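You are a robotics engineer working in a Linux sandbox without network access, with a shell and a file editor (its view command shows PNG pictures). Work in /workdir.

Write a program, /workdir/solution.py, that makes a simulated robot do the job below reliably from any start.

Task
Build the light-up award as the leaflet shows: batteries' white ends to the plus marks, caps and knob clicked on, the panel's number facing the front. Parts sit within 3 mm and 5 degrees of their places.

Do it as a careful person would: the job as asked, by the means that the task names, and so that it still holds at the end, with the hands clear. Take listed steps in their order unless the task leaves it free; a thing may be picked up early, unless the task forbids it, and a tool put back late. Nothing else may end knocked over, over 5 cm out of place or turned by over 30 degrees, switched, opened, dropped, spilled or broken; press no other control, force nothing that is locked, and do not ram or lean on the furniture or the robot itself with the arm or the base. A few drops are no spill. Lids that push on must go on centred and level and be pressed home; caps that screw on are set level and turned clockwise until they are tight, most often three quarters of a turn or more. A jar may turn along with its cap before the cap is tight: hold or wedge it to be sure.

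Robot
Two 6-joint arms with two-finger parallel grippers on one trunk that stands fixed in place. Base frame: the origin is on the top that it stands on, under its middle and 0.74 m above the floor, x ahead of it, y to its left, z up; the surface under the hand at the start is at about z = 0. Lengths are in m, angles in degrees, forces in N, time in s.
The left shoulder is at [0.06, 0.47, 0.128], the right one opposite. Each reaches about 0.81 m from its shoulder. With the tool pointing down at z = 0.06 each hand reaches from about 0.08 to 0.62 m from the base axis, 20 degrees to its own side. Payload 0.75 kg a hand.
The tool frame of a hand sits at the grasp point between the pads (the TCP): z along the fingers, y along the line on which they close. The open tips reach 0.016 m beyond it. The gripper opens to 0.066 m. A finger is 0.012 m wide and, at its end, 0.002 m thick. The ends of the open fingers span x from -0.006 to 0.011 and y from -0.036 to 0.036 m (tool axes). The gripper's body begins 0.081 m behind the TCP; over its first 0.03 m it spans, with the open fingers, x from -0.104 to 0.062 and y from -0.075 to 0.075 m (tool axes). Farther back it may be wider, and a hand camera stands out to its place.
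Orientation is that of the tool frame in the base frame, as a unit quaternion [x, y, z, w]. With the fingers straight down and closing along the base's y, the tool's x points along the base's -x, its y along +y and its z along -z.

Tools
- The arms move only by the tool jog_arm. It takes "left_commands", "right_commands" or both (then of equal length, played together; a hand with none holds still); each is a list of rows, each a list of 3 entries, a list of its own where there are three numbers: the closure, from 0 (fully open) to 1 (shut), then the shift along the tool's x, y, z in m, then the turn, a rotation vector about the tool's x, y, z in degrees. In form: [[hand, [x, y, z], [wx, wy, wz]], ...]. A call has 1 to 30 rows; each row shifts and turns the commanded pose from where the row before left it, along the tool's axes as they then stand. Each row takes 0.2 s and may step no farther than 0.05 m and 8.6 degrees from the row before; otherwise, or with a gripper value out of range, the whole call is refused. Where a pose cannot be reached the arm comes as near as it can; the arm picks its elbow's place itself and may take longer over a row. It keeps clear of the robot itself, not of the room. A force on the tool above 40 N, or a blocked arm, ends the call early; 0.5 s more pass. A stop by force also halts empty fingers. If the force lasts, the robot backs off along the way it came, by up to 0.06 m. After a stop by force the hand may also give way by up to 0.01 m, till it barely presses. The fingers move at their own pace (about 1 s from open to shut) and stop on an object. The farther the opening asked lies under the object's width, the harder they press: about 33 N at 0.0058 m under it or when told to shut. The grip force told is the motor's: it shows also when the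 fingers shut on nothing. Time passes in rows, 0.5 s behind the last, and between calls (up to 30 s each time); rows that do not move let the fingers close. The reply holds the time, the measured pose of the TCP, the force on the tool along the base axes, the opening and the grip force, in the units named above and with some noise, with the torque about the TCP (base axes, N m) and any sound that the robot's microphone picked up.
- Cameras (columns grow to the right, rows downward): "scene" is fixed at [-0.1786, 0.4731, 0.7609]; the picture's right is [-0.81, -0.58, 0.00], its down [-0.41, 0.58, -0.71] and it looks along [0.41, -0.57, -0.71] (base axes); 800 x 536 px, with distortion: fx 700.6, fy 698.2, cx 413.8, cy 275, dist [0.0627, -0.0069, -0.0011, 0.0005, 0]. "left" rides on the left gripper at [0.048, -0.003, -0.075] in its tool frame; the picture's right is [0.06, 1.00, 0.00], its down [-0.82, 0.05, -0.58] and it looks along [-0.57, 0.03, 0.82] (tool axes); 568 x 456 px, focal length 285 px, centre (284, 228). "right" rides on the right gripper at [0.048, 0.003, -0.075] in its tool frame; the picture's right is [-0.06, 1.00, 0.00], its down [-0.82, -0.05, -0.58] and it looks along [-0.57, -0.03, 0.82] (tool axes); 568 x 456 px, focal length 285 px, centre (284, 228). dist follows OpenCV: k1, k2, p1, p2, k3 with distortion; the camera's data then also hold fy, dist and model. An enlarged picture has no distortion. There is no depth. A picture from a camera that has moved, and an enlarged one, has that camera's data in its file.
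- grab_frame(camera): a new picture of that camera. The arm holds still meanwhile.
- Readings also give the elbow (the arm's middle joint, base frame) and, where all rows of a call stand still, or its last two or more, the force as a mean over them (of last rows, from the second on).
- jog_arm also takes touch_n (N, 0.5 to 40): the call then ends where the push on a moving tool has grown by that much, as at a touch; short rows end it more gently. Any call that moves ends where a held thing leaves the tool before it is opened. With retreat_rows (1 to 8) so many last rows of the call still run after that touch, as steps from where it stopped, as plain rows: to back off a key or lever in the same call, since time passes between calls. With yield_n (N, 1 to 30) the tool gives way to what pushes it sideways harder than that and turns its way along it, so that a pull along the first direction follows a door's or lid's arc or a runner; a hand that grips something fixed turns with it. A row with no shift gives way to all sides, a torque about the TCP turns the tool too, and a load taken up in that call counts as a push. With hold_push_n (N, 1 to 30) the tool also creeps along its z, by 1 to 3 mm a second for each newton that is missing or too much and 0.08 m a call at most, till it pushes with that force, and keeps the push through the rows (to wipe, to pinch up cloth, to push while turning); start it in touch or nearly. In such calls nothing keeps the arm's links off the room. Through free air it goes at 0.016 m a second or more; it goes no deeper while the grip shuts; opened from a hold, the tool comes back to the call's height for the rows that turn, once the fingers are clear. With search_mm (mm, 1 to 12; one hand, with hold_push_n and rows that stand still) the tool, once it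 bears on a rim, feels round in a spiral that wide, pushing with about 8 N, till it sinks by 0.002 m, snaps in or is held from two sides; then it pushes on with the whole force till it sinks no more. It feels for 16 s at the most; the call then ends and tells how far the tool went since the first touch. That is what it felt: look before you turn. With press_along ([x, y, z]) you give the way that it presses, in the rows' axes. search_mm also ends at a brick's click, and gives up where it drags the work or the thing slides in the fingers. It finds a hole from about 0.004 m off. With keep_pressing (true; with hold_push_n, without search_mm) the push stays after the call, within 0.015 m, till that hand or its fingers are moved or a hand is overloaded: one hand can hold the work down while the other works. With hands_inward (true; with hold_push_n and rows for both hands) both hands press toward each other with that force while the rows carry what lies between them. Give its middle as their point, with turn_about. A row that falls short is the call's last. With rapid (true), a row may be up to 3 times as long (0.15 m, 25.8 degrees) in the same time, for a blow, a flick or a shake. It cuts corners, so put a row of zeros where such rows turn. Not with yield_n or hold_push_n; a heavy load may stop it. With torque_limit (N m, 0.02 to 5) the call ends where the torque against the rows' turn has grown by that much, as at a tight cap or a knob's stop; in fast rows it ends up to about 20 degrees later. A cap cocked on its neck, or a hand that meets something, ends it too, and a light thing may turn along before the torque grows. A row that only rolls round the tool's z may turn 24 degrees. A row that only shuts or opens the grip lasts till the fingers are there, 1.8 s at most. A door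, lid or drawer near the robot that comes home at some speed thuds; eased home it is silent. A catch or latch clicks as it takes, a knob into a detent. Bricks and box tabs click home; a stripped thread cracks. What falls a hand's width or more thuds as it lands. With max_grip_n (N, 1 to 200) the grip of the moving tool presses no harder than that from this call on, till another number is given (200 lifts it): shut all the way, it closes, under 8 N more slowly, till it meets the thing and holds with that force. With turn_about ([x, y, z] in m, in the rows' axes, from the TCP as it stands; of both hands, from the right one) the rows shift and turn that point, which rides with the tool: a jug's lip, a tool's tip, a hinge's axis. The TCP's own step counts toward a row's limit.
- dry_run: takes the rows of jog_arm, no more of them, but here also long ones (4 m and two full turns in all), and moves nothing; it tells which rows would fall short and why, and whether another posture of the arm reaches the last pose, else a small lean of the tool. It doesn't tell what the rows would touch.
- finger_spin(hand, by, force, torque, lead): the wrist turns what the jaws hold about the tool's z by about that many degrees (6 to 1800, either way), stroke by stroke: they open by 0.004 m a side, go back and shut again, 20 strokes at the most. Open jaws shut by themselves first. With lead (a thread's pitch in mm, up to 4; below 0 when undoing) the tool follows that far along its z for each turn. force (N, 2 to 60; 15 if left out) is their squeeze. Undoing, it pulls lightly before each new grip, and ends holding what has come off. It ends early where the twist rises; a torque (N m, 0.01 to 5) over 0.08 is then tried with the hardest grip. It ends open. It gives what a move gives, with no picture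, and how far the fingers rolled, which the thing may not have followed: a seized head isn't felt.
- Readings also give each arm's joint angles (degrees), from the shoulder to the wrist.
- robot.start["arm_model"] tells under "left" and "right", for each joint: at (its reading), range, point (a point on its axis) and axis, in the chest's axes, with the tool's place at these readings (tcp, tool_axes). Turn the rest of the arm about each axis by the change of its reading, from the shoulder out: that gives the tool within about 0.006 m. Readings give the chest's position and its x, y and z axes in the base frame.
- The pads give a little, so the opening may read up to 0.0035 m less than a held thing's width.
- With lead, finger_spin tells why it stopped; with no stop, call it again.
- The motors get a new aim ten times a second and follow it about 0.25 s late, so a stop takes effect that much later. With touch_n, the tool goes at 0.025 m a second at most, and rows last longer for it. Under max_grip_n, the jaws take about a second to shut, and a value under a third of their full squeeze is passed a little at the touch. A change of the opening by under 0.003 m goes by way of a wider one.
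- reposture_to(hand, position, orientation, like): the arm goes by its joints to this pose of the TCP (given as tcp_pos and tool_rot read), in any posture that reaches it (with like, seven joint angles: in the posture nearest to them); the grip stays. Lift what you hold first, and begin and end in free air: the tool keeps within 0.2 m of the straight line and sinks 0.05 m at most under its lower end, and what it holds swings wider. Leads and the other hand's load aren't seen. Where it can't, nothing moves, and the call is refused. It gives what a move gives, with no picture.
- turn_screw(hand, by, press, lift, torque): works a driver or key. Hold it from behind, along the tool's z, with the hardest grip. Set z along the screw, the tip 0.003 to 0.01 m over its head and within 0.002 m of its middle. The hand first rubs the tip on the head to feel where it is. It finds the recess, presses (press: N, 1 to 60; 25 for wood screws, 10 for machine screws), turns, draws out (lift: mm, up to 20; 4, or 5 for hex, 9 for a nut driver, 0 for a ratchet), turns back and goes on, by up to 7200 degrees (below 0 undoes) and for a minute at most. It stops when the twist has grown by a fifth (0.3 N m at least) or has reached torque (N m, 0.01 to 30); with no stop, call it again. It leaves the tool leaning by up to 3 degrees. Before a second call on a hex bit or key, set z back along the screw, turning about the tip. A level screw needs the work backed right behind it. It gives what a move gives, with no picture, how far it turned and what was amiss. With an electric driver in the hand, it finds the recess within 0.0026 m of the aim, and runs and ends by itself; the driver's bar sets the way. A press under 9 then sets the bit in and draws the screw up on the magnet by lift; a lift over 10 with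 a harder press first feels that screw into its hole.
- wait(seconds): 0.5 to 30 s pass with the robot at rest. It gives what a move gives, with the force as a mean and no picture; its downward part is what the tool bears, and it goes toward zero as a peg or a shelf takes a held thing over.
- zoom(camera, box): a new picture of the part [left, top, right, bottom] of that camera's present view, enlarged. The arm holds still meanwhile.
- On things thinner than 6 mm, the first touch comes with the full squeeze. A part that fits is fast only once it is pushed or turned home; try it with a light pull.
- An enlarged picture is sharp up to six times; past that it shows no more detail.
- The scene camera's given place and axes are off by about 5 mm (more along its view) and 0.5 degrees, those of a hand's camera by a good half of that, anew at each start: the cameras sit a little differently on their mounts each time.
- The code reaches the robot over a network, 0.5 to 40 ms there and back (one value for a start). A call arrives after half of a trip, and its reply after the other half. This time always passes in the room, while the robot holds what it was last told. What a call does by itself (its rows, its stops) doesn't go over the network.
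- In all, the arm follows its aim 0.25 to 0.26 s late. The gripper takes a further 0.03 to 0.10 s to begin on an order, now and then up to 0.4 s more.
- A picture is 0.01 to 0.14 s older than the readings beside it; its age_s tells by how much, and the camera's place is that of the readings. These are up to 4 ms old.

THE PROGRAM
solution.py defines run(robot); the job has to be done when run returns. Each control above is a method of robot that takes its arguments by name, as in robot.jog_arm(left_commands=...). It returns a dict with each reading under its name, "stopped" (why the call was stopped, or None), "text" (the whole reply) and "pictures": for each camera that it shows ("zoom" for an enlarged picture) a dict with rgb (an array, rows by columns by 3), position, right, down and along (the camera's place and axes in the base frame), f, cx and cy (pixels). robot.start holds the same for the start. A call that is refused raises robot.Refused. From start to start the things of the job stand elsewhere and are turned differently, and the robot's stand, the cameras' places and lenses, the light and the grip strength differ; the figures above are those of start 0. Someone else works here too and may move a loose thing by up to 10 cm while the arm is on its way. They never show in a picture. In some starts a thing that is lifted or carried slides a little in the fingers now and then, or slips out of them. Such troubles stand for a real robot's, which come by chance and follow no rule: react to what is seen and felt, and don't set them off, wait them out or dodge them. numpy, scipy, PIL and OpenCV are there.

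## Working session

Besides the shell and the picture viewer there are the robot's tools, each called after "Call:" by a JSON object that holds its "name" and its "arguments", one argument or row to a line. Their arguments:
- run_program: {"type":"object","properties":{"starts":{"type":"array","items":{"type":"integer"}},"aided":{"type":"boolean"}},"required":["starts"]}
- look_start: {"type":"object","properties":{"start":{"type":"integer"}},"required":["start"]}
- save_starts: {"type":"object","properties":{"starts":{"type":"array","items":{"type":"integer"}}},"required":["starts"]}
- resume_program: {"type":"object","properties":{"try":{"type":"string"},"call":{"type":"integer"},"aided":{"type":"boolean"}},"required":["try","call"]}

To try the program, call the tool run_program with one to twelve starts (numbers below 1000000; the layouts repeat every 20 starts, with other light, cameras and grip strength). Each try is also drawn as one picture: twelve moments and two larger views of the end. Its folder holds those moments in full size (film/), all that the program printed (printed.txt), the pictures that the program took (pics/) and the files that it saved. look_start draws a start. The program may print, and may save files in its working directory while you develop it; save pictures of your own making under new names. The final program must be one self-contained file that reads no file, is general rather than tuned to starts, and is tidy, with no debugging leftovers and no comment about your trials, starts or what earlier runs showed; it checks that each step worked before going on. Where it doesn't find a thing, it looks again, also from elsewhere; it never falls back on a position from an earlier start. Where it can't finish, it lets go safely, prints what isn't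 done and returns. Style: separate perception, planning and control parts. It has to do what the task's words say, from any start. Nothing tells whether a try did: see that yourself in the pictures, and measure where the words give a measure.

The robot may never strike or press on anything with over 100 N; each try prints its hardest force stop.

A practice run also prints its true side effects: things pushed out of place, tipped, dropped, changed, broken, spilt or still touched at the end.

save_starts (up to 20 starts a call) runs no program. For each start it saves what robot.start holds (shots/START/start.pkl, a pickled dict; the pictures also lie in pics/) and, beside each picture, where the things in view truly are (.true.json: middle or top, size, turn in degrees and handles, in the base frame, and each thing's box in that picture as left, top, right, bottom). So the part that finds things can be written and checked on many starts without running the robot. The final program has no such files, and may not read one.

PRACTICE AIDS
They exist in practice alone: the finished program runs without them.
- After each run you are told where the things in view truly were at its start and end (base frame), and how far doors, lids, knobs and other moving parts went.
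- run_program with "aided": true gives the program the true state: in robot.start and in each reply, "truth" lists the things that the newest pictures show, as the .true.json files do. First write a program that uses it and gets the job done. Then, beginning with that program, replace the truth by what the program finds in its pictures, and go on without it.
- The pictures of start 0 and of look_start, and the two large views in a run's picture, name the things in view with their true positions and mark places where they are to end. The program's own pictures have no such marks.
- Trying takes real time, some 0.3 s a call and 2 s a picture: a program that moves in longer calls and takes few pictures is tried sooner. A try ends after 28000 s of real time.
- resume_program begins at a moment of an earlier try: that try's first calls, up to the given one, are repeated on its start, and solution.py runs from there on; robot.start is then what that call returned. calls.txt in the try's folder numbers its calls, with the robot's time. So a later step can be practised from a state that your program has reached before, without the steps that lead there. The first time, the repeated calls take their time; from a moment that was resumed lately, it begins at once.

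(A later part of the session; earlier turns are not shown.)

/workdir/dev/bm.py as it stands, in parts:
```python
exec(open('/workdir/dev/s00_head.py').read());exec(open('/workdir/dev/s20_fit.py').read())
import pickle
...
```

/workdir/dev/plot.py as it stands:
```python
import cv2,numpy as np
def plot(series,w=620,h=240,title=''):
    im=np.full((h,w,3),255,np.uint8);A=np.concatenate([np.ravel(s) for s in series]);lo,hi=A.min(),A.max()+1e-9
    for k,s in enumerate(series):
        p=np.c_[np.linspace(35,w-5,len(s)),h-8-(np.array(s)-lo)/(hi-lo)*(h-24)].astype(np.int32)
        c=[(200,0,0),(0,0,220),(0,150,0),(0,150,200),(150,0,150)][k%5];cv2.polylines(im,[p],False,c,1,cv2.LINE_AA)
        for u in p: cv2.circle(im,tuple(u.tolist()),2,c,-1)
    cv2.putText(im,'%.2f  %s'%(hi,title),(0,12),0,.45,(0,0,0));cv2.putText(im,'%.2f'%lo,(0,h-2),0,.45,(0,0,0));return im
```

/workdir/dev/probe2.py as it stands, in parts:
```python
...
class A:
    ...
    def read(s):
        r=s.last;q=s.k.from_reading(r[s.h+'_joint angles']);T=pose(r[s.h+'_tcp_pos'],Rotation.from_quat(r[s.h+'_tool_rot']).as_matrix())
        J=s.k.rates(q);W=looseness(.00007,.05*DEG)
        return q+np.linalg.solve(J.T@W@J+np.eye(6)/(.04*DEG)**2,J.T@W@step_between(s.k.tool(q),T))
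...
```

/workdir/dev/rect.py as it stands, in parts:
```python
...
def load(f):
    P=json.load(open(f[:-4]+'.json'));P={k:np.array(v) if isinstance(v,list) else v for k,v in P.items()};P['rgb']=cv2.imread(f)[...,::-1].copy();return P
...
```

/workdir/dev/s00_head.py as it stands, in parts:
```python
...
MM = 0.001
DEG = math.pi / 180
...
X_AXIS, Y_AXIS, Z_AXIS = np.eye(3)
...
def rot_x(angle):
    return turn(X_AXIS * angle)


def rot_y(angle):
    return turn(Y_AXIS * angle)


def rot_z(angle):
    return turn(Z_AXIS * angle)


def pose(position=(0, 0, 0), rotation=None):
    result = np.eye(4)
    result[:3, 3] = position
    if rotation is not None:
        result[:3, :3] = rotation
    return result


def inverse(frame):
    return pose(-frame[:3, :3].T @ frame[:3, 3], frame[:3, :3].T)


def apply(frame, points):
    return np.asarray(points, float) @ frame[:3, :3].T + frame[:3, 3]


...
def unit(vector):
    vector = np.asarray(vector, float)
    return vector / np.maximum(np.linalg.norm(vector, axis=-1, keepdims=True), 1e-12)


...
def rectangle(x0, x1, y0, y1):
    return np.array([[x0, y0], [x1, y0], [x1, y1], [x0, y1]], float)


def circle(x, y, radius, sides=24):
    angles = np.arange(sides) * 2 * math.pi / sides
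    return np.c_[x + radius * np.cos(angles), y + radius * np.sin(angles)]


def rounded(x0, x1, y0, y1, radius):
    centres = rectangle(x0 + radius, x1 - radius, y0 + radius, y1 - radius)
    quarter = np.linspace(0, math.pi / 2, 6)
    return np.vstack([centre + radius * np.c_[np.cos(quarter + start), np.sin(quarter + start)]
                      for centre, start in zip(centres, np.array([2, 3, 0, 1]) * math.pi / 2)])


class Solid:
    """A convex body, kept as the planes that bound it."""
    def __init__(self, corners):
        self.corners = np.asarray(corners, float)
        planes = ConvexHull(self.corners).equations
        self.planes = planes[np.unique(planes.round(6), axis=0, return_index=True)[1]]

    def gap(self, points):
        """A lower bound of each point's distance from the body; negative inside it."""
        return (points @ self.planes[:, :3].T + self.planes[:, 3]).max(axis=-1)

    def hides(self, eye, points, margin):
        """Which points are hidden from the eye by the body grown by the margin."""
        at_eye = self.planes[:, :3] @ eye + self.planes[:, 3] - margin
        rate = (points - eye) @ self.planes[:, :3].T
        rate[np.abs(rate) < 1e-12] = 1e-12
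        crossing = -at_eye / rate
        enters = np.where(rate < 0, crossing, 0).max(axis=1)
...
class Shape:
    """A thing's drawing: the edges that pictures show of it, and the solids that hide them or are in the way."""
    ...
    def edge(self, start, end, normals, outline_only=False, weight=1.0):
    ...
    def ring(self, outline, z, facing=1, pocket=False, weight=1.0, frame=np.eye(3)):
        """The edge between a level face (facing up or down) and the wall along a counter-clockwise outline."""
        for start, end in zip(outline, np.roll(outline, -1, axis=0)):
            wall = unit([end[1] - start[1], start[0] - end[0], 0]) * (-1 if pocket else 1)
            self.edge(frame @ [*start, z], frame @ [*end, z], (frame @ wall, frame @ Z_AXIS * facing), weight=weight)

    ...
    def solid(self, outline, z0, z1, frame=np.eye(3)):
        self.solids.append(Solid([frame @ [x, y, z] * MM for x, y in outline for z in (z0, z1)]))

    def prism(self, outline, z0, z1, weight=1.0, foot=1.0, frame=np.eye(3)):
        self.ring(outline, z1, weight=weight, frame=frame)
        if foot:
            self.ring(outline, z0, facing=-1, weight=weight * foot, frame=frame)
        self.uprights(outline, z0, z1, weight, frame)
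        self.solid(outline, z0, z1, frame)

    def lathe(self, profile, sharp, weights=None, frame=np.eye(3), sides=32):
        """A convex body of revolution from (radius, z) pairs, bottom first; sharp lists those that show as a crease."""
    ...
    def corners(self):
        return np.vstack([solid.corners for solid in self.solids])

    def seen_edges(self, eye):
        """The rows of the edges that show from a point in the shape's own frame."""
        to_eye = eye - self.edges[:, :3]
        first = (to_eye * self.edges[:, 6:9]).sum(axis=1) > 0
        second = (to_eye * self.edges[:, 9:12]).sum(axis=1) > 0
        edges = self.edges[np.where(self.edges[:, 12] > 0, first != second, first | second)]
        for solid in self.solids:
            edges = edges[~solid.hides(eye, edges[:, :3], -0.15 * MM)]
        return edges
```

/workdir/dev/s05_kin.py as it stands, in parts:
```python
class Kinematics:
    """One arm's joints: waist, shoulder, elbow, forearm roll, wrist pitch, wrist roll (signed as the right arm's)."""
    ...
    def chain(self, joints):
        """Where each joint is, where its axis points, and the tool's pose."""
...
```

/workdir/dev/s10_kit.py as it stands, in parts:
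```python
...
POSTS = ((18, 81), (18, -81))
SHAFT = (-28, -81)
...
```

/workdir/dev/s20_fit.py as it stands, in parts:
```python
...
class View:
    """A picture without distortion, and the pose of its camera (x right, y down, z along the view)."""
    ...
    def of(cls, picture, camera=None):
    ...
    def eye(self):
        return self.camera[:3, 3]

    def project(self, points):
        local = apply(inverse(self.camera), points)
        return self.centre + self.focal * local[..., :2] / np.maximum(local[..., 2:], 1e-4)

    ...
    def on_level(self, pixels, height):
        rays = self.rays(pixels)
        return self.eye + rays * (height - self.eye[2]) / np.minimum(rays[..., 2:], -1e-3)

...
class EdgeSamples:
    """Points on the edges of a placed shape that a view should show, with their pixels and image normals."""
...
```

View /workdir/a.png

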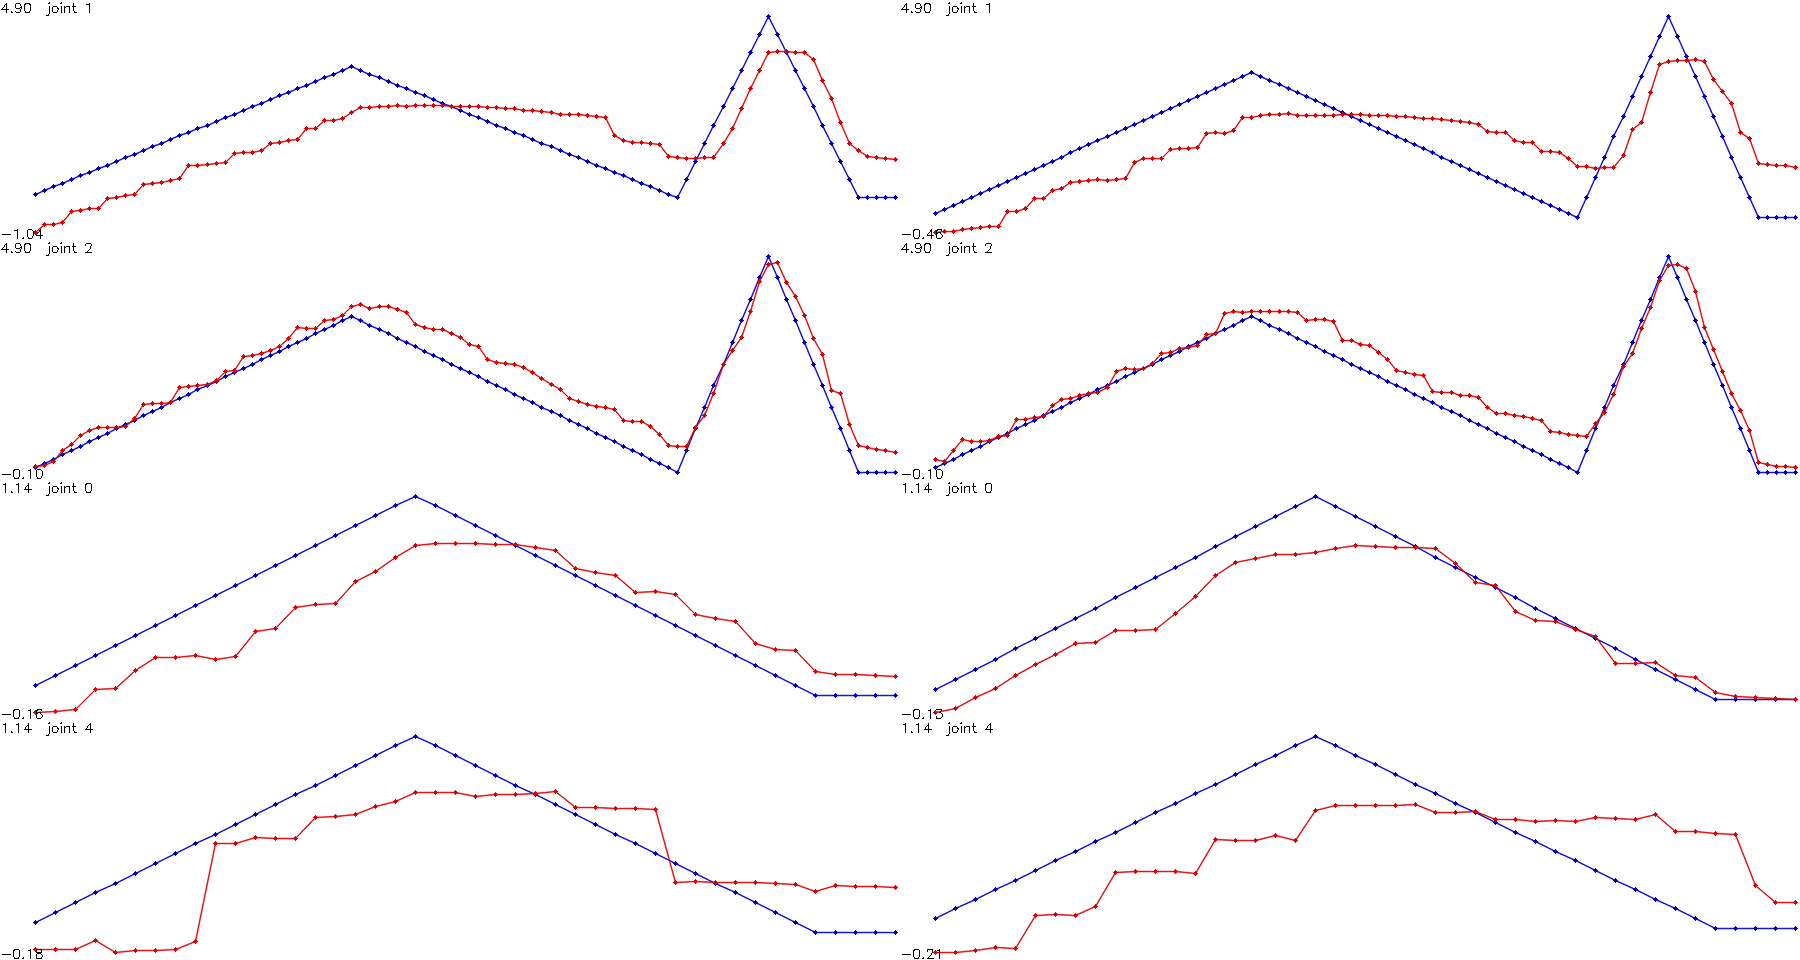

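```bash
cd /workdir/dev; cat > t18.py <<'E'
from bm import *
from plot import plot
cols=[]
for s in(7,15):
    L=pickle.load(open(f'../runs/007_start{s}/log.pkl','rb'));ims=[]
    for j in(0,2,3,4,5):
        d=np.array([e[2][j]-e[1][j] for e in L])/DEG
        ims.append(plot([d],w=950,h=190,title=f'q-cmd joint {j}'))
    cols.append(np.vstack(ims))
print([ (t,sum(e[0]==t for e in L)) for t in(1,2,0,4,3,'press')])
cv2.imwrite('../a.png',np.hstack(cols))
E
python t18.py
```

```text
[(1, 96), (2, 96), (0, 44), (4, 44), (3, 44), ('press', 34)]
```

View /workdir/a.png

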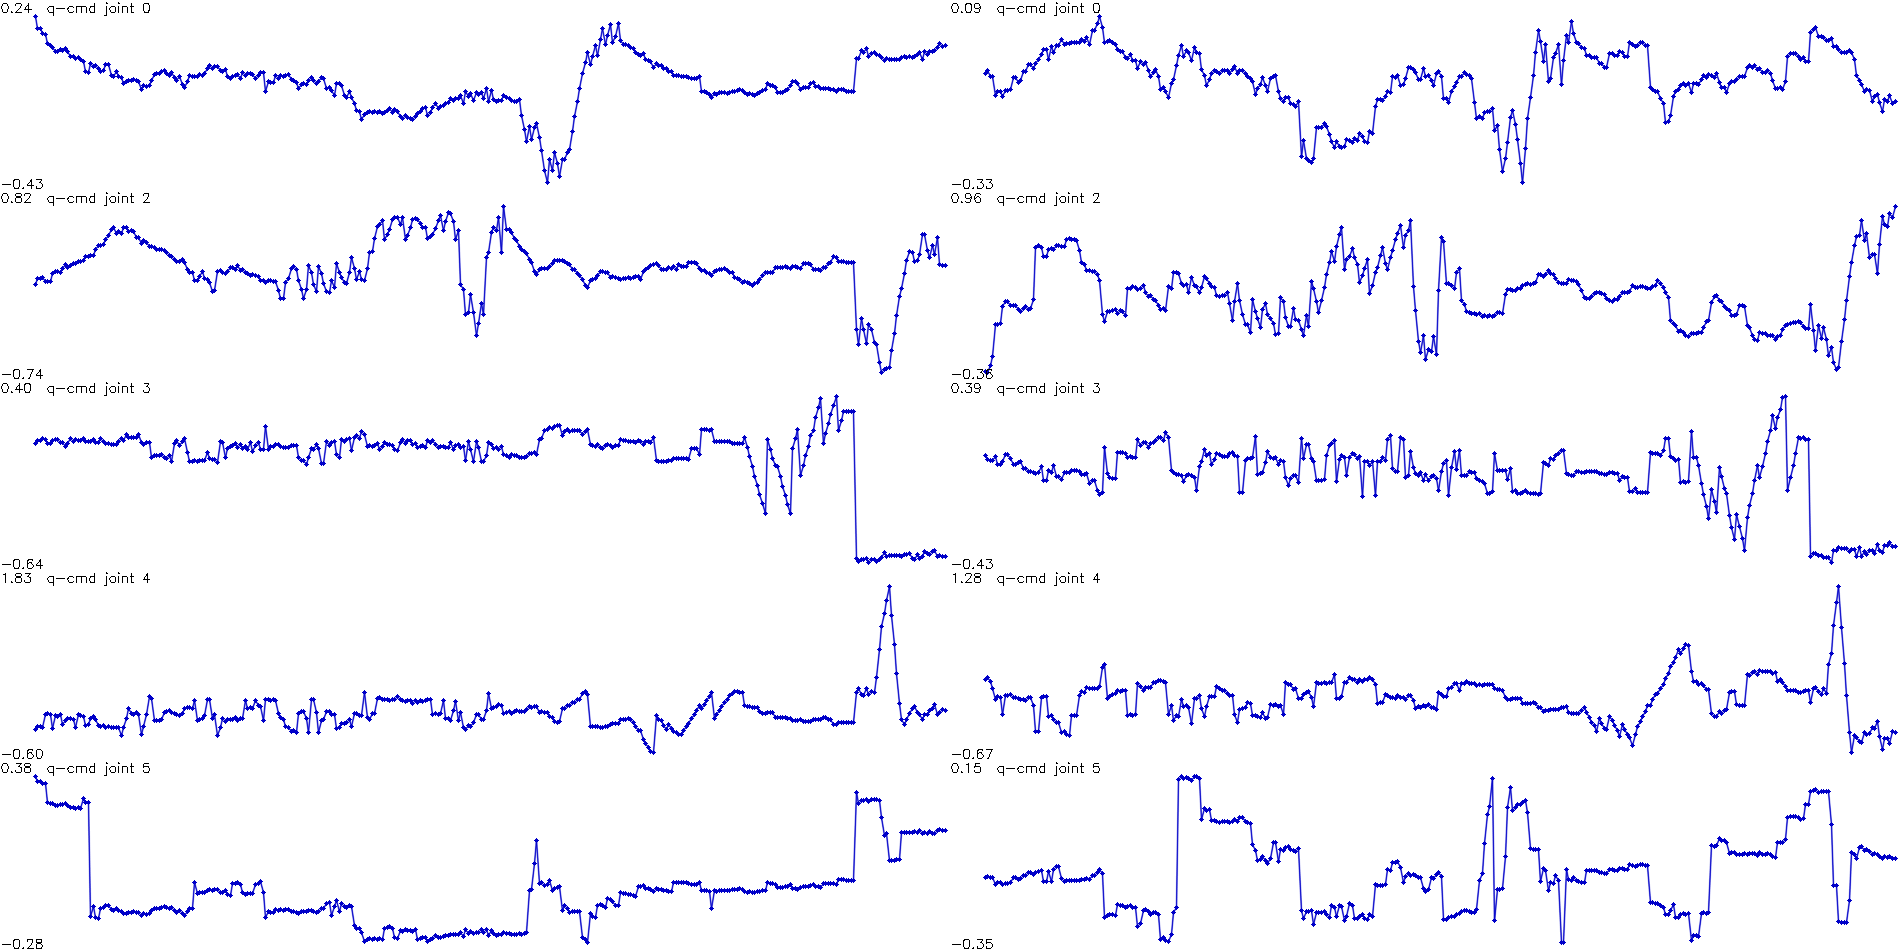

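```bash
cd /workdir/dev; python - <<'E'
s=open('s00_head.py').read()
s=s.replace('''        self.planes = planes[np.unique(planes.round(6), axis=0, return_index=True)[1]]
''','''        self.planes = planes[np.unique(planes.round(6), axis=0, return_index=True)[1]]

    def skin(self, spacing):
        """Points spread over the body's surface."""
        points = []
        for first, second, third in self.corners[ConvexHull(self.corners).simplices]:
            count = math.ceil(max(np.linalg.norm([second - first, third - first, third - second], axis=1)) / spacing)
            points += [first + (along * (second - first) + across * (third - first)) / count
                       for along in range(count + 1) for across in range(count + 1 - along)]
        points = np.array(points)
        return np.vstack([self.corners, points[np.unique((points / spacing).round(), axis=0, return_index=True)[1]]])
''')
s=s.replace('''    def prism(self, outline''','''    def block(self, x0, x1, y0, y1, z0, z1):
        self.solid(rectangle(x0, x1, y0, y1), z0, z1)

    def prism(self, outline''')
s=s.replace('''    def seen_edges(self, eye):''','''    def skin(self, spacing):
        return np.vstack([solid.skin(spacing) for solid in self.solids])

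    def seen_edges(self, eye):''')
open('s00_head.py','w').write(s)
E
cat > s11_parts.py <<'E'


def draw_bar():
    shape = Shape(2)
    shape.prism(rectangle(-7, 7, -60, 60), 0, 15, foot=0.5)
    for y in np.arange(-49, 50, 14):
        shape.ring(rectangle(-2, 2, y - 2, y + 2), 16.2)
    return shape


def draw_battery():
    shape = Shape(1.2)
    shape.lathe([(7, -25), (7, 9), (7, 23.6)], sharp=(0, 1, 2), frame=rot_x(math.pi / 2))
    return shape


def draw_cover():
    shape = Shape(2.5)
    shape.prism(rounded(-51, 51, -95, 95, 8), 0, 8)
    shape.prism(rounded(6, 30, -60, 60, 4), 8, 22, foot=0.5)
    shape.ring(rectangle(14.4, 21.6, -51, 51), 22, pocket=True, weight=1.5)
    for centre, radius in ((POSTS[0], 4.8), (POSTS[1], 4.8), (SHAFT, 4.2)):
        shape.ring(circle(*centre, radius, 16), 8, pocket=True, weight=2)
    return shape


def draw_cap():
    shape = Shape(1)
    shape.lathe([(9.5, 0), (9.5, 10), (8, 12.9)], sharp=(0, 2))
    return shape


def draw_knob():
    shape = Shape(1)
    shape.lathe([(11.4, 0), (11.4, 14.2), (10.05, 16.3)], sharp=(0, 2), weights=(0.5, 0.5, 1.5))
    return shape


def draw_panel():
    """The panel's face is drawn as seen from the front: to the right, and up."""
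    shape, face = Shape(3), np.array([[0, 0, -1], [-1, 0, 0], [0, 1, 0]], float)
    shape.prism(np.vstack([[(-50, 0), (50, 0)], circle(0, 84, 50, 48)[:25]]), -2.95, 2.95, frame=face)
    star = np.where(np.arange(10)[:, None] % 2, circle(0, 0, 10.8, 10), circle(0, 0, 27, 10))
    shape.ring(star @ rot_z(-math.pi / 2)[:2, :2] + [0, 95.7], 3.1, frame=face)
    shape.ring(rectangle(-36.2, 36.2, 35.5, 38.3), 3.1, frame=face)
    return shape


def draw_stand():
    shape = Shape(2.5)
    shape.prism(rectangle(-14, 14, -60, 60), 0, 22)
    shape.ring(rectangle(-4, 4, -52.2, 52.2), 22, pocket=True)
    return shape


def draw_leaflet():
    """Its frame stands under the middle of its lower edge; it leans back on a strut."""
    shape, face = Shape(8), rot_y(LEAFLET_LEAN) @ np.array([[0, 0, -1], [-1, 0, 0], [0, 1, 0]], float)
    shape.prism(rectangle(-210, 210, 0, 297), -1, 0, frame=face)
    top = face @ [0, 297, 0]
    shape.solids = [Solid(np.array([(x, y, z) for y in (-210, 210) for x, z in ((0.5, 0), top[::2], (195, 0))]) * MM)]
    return shape


def draw_room():
    shape = Shape()
    shape.block(-1000, 1500, -1500, 1500, -100, 0)
    shape.solid(circle(0, 0, 60, 8), 0, 80)
    shape.solid(circle(0, 0, 42, 8), 0, 1000)
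    return shape


def draw_board():
    """The board, in the base's frame."""
    shape = Shape()
    shape.block(-140, 180, -420, 420, -15, 0)
    return shape


def draw_finger(side):
    """A finger in the tool's frame, with the jaws shut."""
    shape = Shape(1)
    tip = np.array([(-1.8, 0, 16.5), (8.5, 0, 16.5), (8.5, 1.9, 16.5), (-1.8, 1.9, 16.5)]) * [1, side, 1]
    root = np.array([(-17, 2.8, -58), (28, 2.8, -58), (28, 22.5, -58), (-17, 22.5, -58)]) * [1, side, 1]
    inward, toward_camera = -Y_AXIS * side, unit([1, 0, 0.26])
    shape.edge(tip[0], tip[1], (inward, Z_AXIS), weight=2)
    shape.edge(tip[1], tip[2], (toward_camera, Z_AXIS), weight=4)
    shape.edge(tip[0], tip[0] + 0.4 * (root[0] - tip[0]), (inward, -X_AXIS))
    shape.edge(tip[2], tip[2] + 0.3 * (root[2] - tip[2]), (toward_camera, -inward))
    shape.solids.append(Solid(np.vstack([tip, root]) * MM))
    knuckle = np.array([(-18, -81), (22, -81), (29, -54), (29, -48), (25, -42), (-13, -42)])
    shape.solids.append(Solid(np.array([(x, y * side, z) for x, z in knuckle for y in (4, 28)]) * MM))
    shape.block(-22, 22, 4 * side, 42 * side, -81, -66)
    return shape


def draw_hand():
    """The gripper's body and its two camera housings, in the tool's frame."""
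    shape = Shape()
    shape.block(-30, 32, -75, 75, -112, -81)
    shape.block(30, 64, -14, 14, -115, -78)
    shape.block(-115, -55, -24, 24, -145, -88)
    shape.block(-60, 35, -32, 32, -150, -100)
    shape.block(-35, 35, -35, 35, -235, -150)
    return shape


def draw_link():
    """An upper arm or a forearm, along z."""
    shape = Shape()
    shape.block(-42, 42, -45, 45, -30, 320)
    return shape


LEAFLET_LEAN = 27 * DEG
E
cat > bm2.py <<'E'
import pickle
for f in('s00_head','s05_kin','s10_kit','s11_parts','s20_fit'): exec(open(f'/workdir/dev/{f}.py').read())
np.set_printoptions(precision=2,suppress=True,linewidth=200)
def wire(im,v,shape,place,col=(0,255,0)):
    for s in shape.solids:
        P=apply(place,s.corners);l=apply(inverse(v.camera),P)
        if l[:,2].min()<.002:
            P=apply(place,s.skin(.004));P=P[apply(inverse(v.camera),P)[:,2]>.004]
            if len(P)<3: continue
        cv2.polylines(im,[cv2.convexHull(np.clip(v.project(P),-9e3,9e3).astype(np.int32))],True,col,1)
def overlay(view,items,blockers=(),scale=1,im=None):
    if im is None: im=cv2.resize(view.rgb[...,::-1],None,fx=scale,fy=scale,interpolation=cv2.INTER_CUBIC)
    for k,(sh,pl) in enumerate(items):
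        s=EdgeSamples(view,sh,pl,blockers)
        for u in s.pixels: cv2.circle(im,tuple((((u+.5)*scale-.5)*16).round().astype(int).tolist()),12,[(0,255,0),(255,0,255),(255,255,0),(0,0,255)][k%4],-1,cv2.LINE_AA,4)
    return im
E
cat > t19.py <<'E'
from bm2 import *
L=pickle.load(open('../runs/006_start5/log.pkl','rb'))
F={s:draw_finger(s) for s in(-1,1)};H=draw_hand();LF=draw_leaflet()
ims=[]
for i in(1,20,2):
    e=L[i];v=View(*e[6]);v.camera=e[4];im=v.rgb[...,::-1].copy()
    for s in F: wire(im,v,F[s],pose([0,s*e[3]/2,0]))
    ims.append(im)
top=np.hstack(ims);ims=[]
for n in(0,3,6,8,11,14):
    st=pickle.load(open(f'../shots/{n}/start.pkl','rb'));v=View.of(st['pictures']['scene']);im=(255*(v.rgb[...,::-1]/255)**.7).astype(np.uint8)
    for side in('left','right'):
        T=pose(st[side+'_tcp_pos'],Rotation.from_quat(st[side+'_tool_rot']).as_matrix());wire(im,v,H,T)
        for s in F: wire(im,v,F[s],T@pose([0,s*.033,0]))
    import json
    d=json.load(open(f'../shots/{n}/pics/000_scene.true.json'));d=d if isinstance(d,list) else d['things']
    t=[t for t in d if 'leaflet' in t['name']][0]
    wire(im,v,LF,pose([*t['centre'][:2],0],rot_z((t['yaw']+90)*DEG))@pose([-.0965,0,0]),(0,0,255));wire(im,v,draw_room(),np.eye(4),(255,0,0)) if 0 else 0
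    r=draw_room();r.solids=r.solids[1:];wire(im,v,r,np.eye(4),(255,0,0))
    ims.append(cv2.resize(im,(568,381),interpolation=cv2.INTER_AREA))
cv2.imwrite('../a.png',np.vstack([top,np.hstack(ims[:3]),np.hstack(ims[3:])]))
E
python t19.py
```

```text
(no output)
```

View /workdir/a.png

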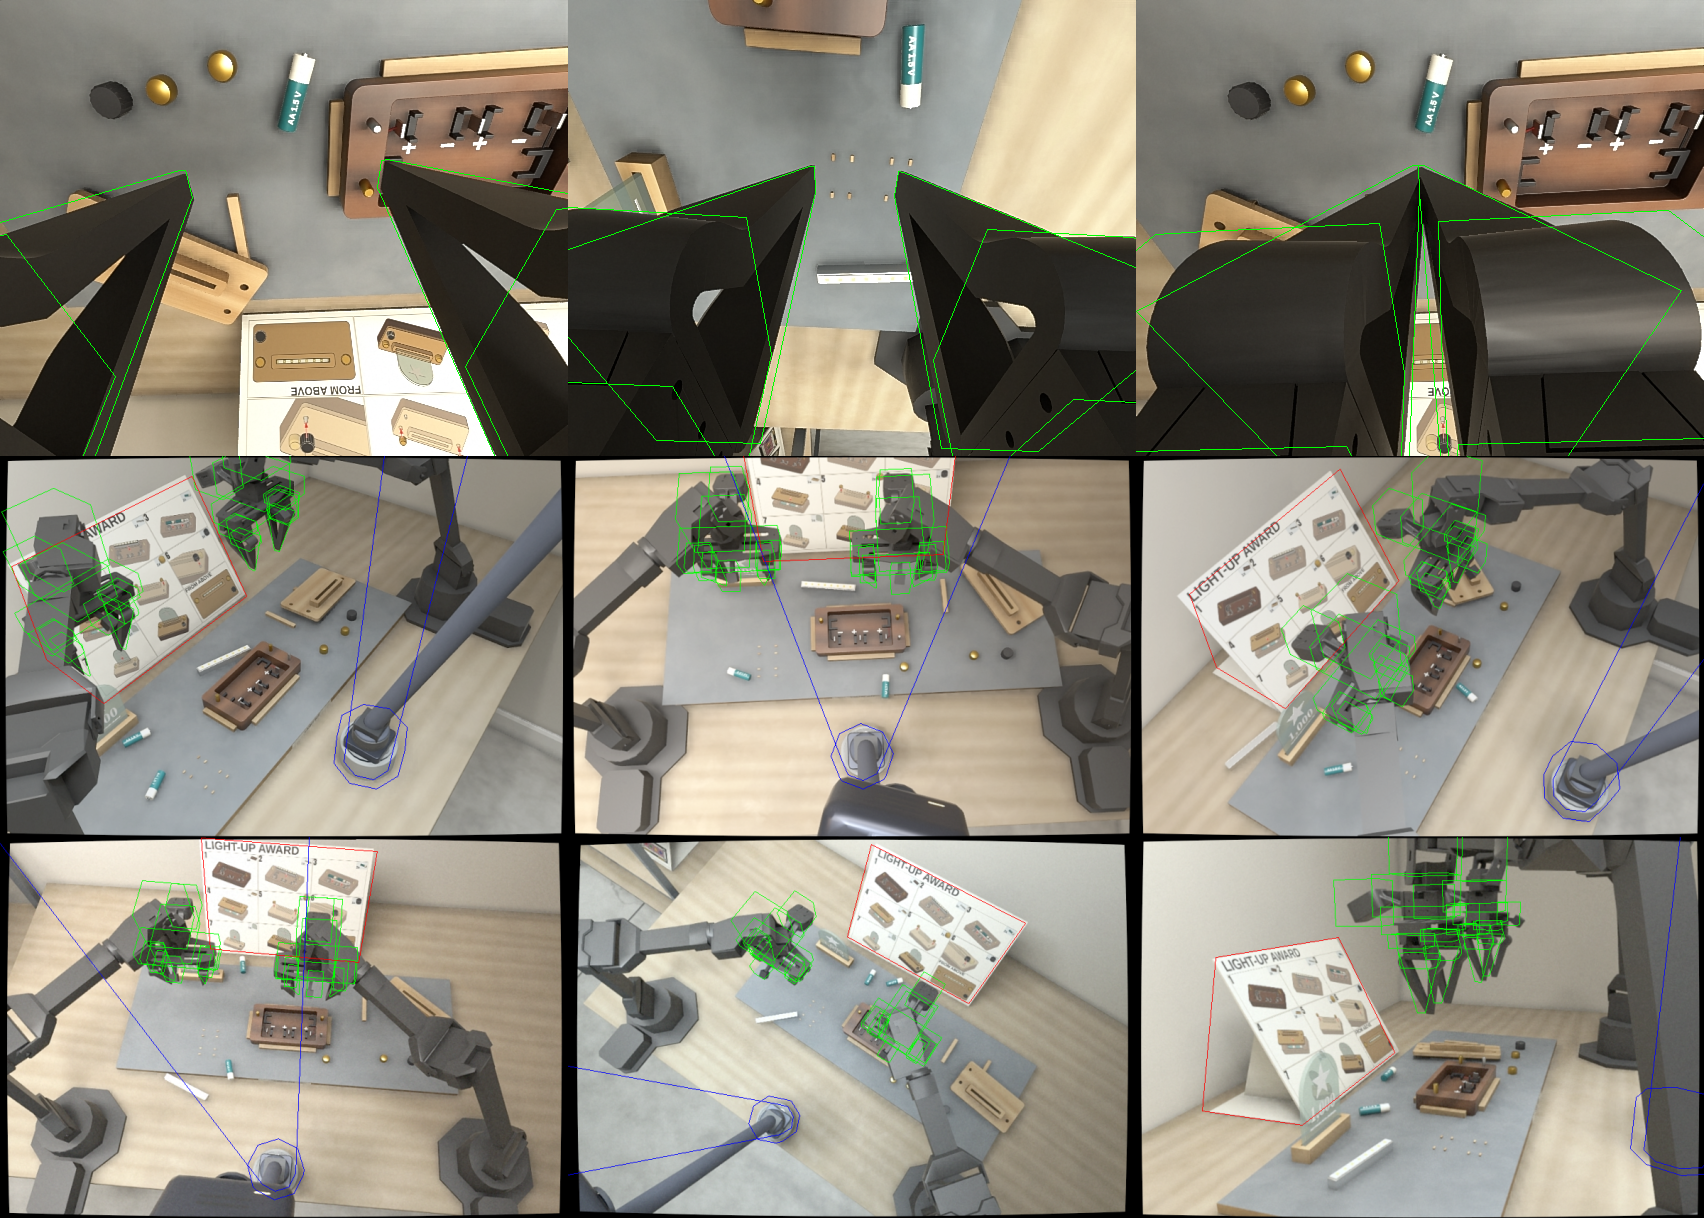

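```bash
cd /workdir/dev; cat > t20.py <<'E'
from bm2 import *
from plot import plot
st=pickle.load(open('../shots/7/start.pkl','rb'));K=Kinematics('right',st)
cols=[]
for s in(7,15):
    L=pickle.load(open(f'../runs/007_start{s}/log.pkl','rb'));ims=[]
    T=[]
    for e in L:
        p,a,t=K.chain(e[2]);T.append(np.cross(a,t[:3,3]-p)@e[3])
    T=np.array(T);F=np.array([e[3] for e in L]);d=np.array([e[2]-e[1] for e in L])/DEG
    ims=[plot([T[:,1].clip(-4,4),d[:,1]],w=950,h=260,title='shoulder torque (no wrench moment), q-cmd'),plot([F[:,2].clip(-8,8)],w=950,h=200,title='Fz')]
    cols.append(np.vstack(ims))
cv2.imwrite('../a.png',np.hstack(cols))
E
python t20.py
```

```text
(no output)
```

View /workdir/a.png

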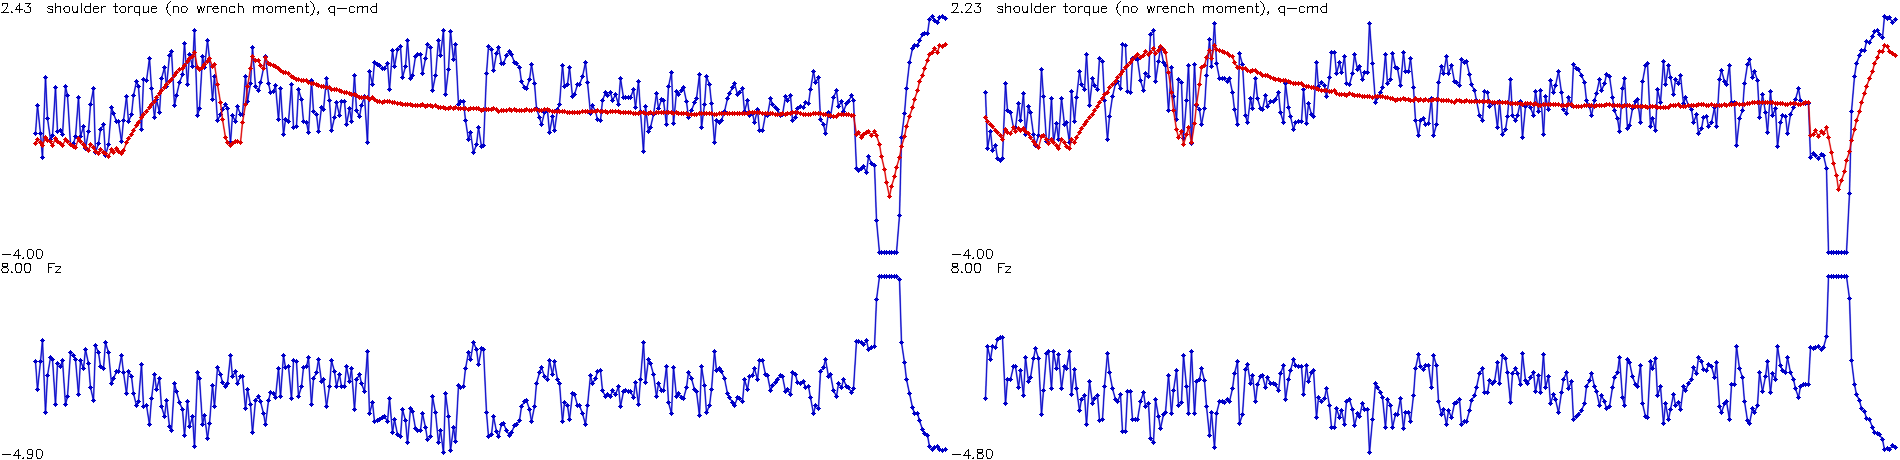

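```bash
cd /workdir/dev; df -h /workdir | tail -1; ls ../runs/006_start5/pics | head -8; cat > t21.py <<'E'
from bm2 import *
L=pickle.load(open('../runs/006_start5/log.pkl','rb'))
v=View(*L[20][6])
for u in((265,157),(284,159),(323,162),(342,163),(264,195),(281,195),(317,198)): print((v.on_level(u,.017)-[.257,0,.015])*1e3)
v=View(*L[1][6]);print([(v.on_level(u,.023)-[.257,0,.015])*1e3 for u in((228,195),(238,194),(240,258))])
for i in(6,7): 
    v=View(*L[i][2]);cv2.imwrite(f'/tmp/v/o{i}.png',v.rgb[...,::-1])
v=View.of(__import__('rect').load('../runs/002_start13/pics/012_zoom.png'))
print([(v.on_level(u,.023)-[.307,.1,.015])*1e3 for u in((373,24),(391,35),(605,174),(624,187))],(v.on_level((27,27),.059)-[.307,.1,.015])*1e3)
E
python t21.py
```

```text
/dev/vda        252G  2.4G   79G   3% /
000_left.json
000_left.png
000_right.json
000_right.png
000_scene.json
000_scene.png
003_zoom.json
003_zoom.png
[-22.92 182.08   2.  ]
[-39.16 182.72   2.  ]
[-72.76 183.07   2.  ]
[-89.2  182.83   2.  ]
[-23.16 218.64   2.  ]
[-38.82 217.54   2.  ]
[-72.4  218.34   2.  ]
[array([  34.39, -192.69,    8.  ]), array([  33.95, -183.77,    8.  ]), array([ 107.74, -193.19,    8.  ])]
[array([ 114.66, -188.73,    8.  ]), array([ 114.92, -197.31,    8.  ]), array([ 114.97, -298.88,    8.  ]), array([ 114.73, -307.83,    8.  ])] [ 18.14 -83.72  44.  ]
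```

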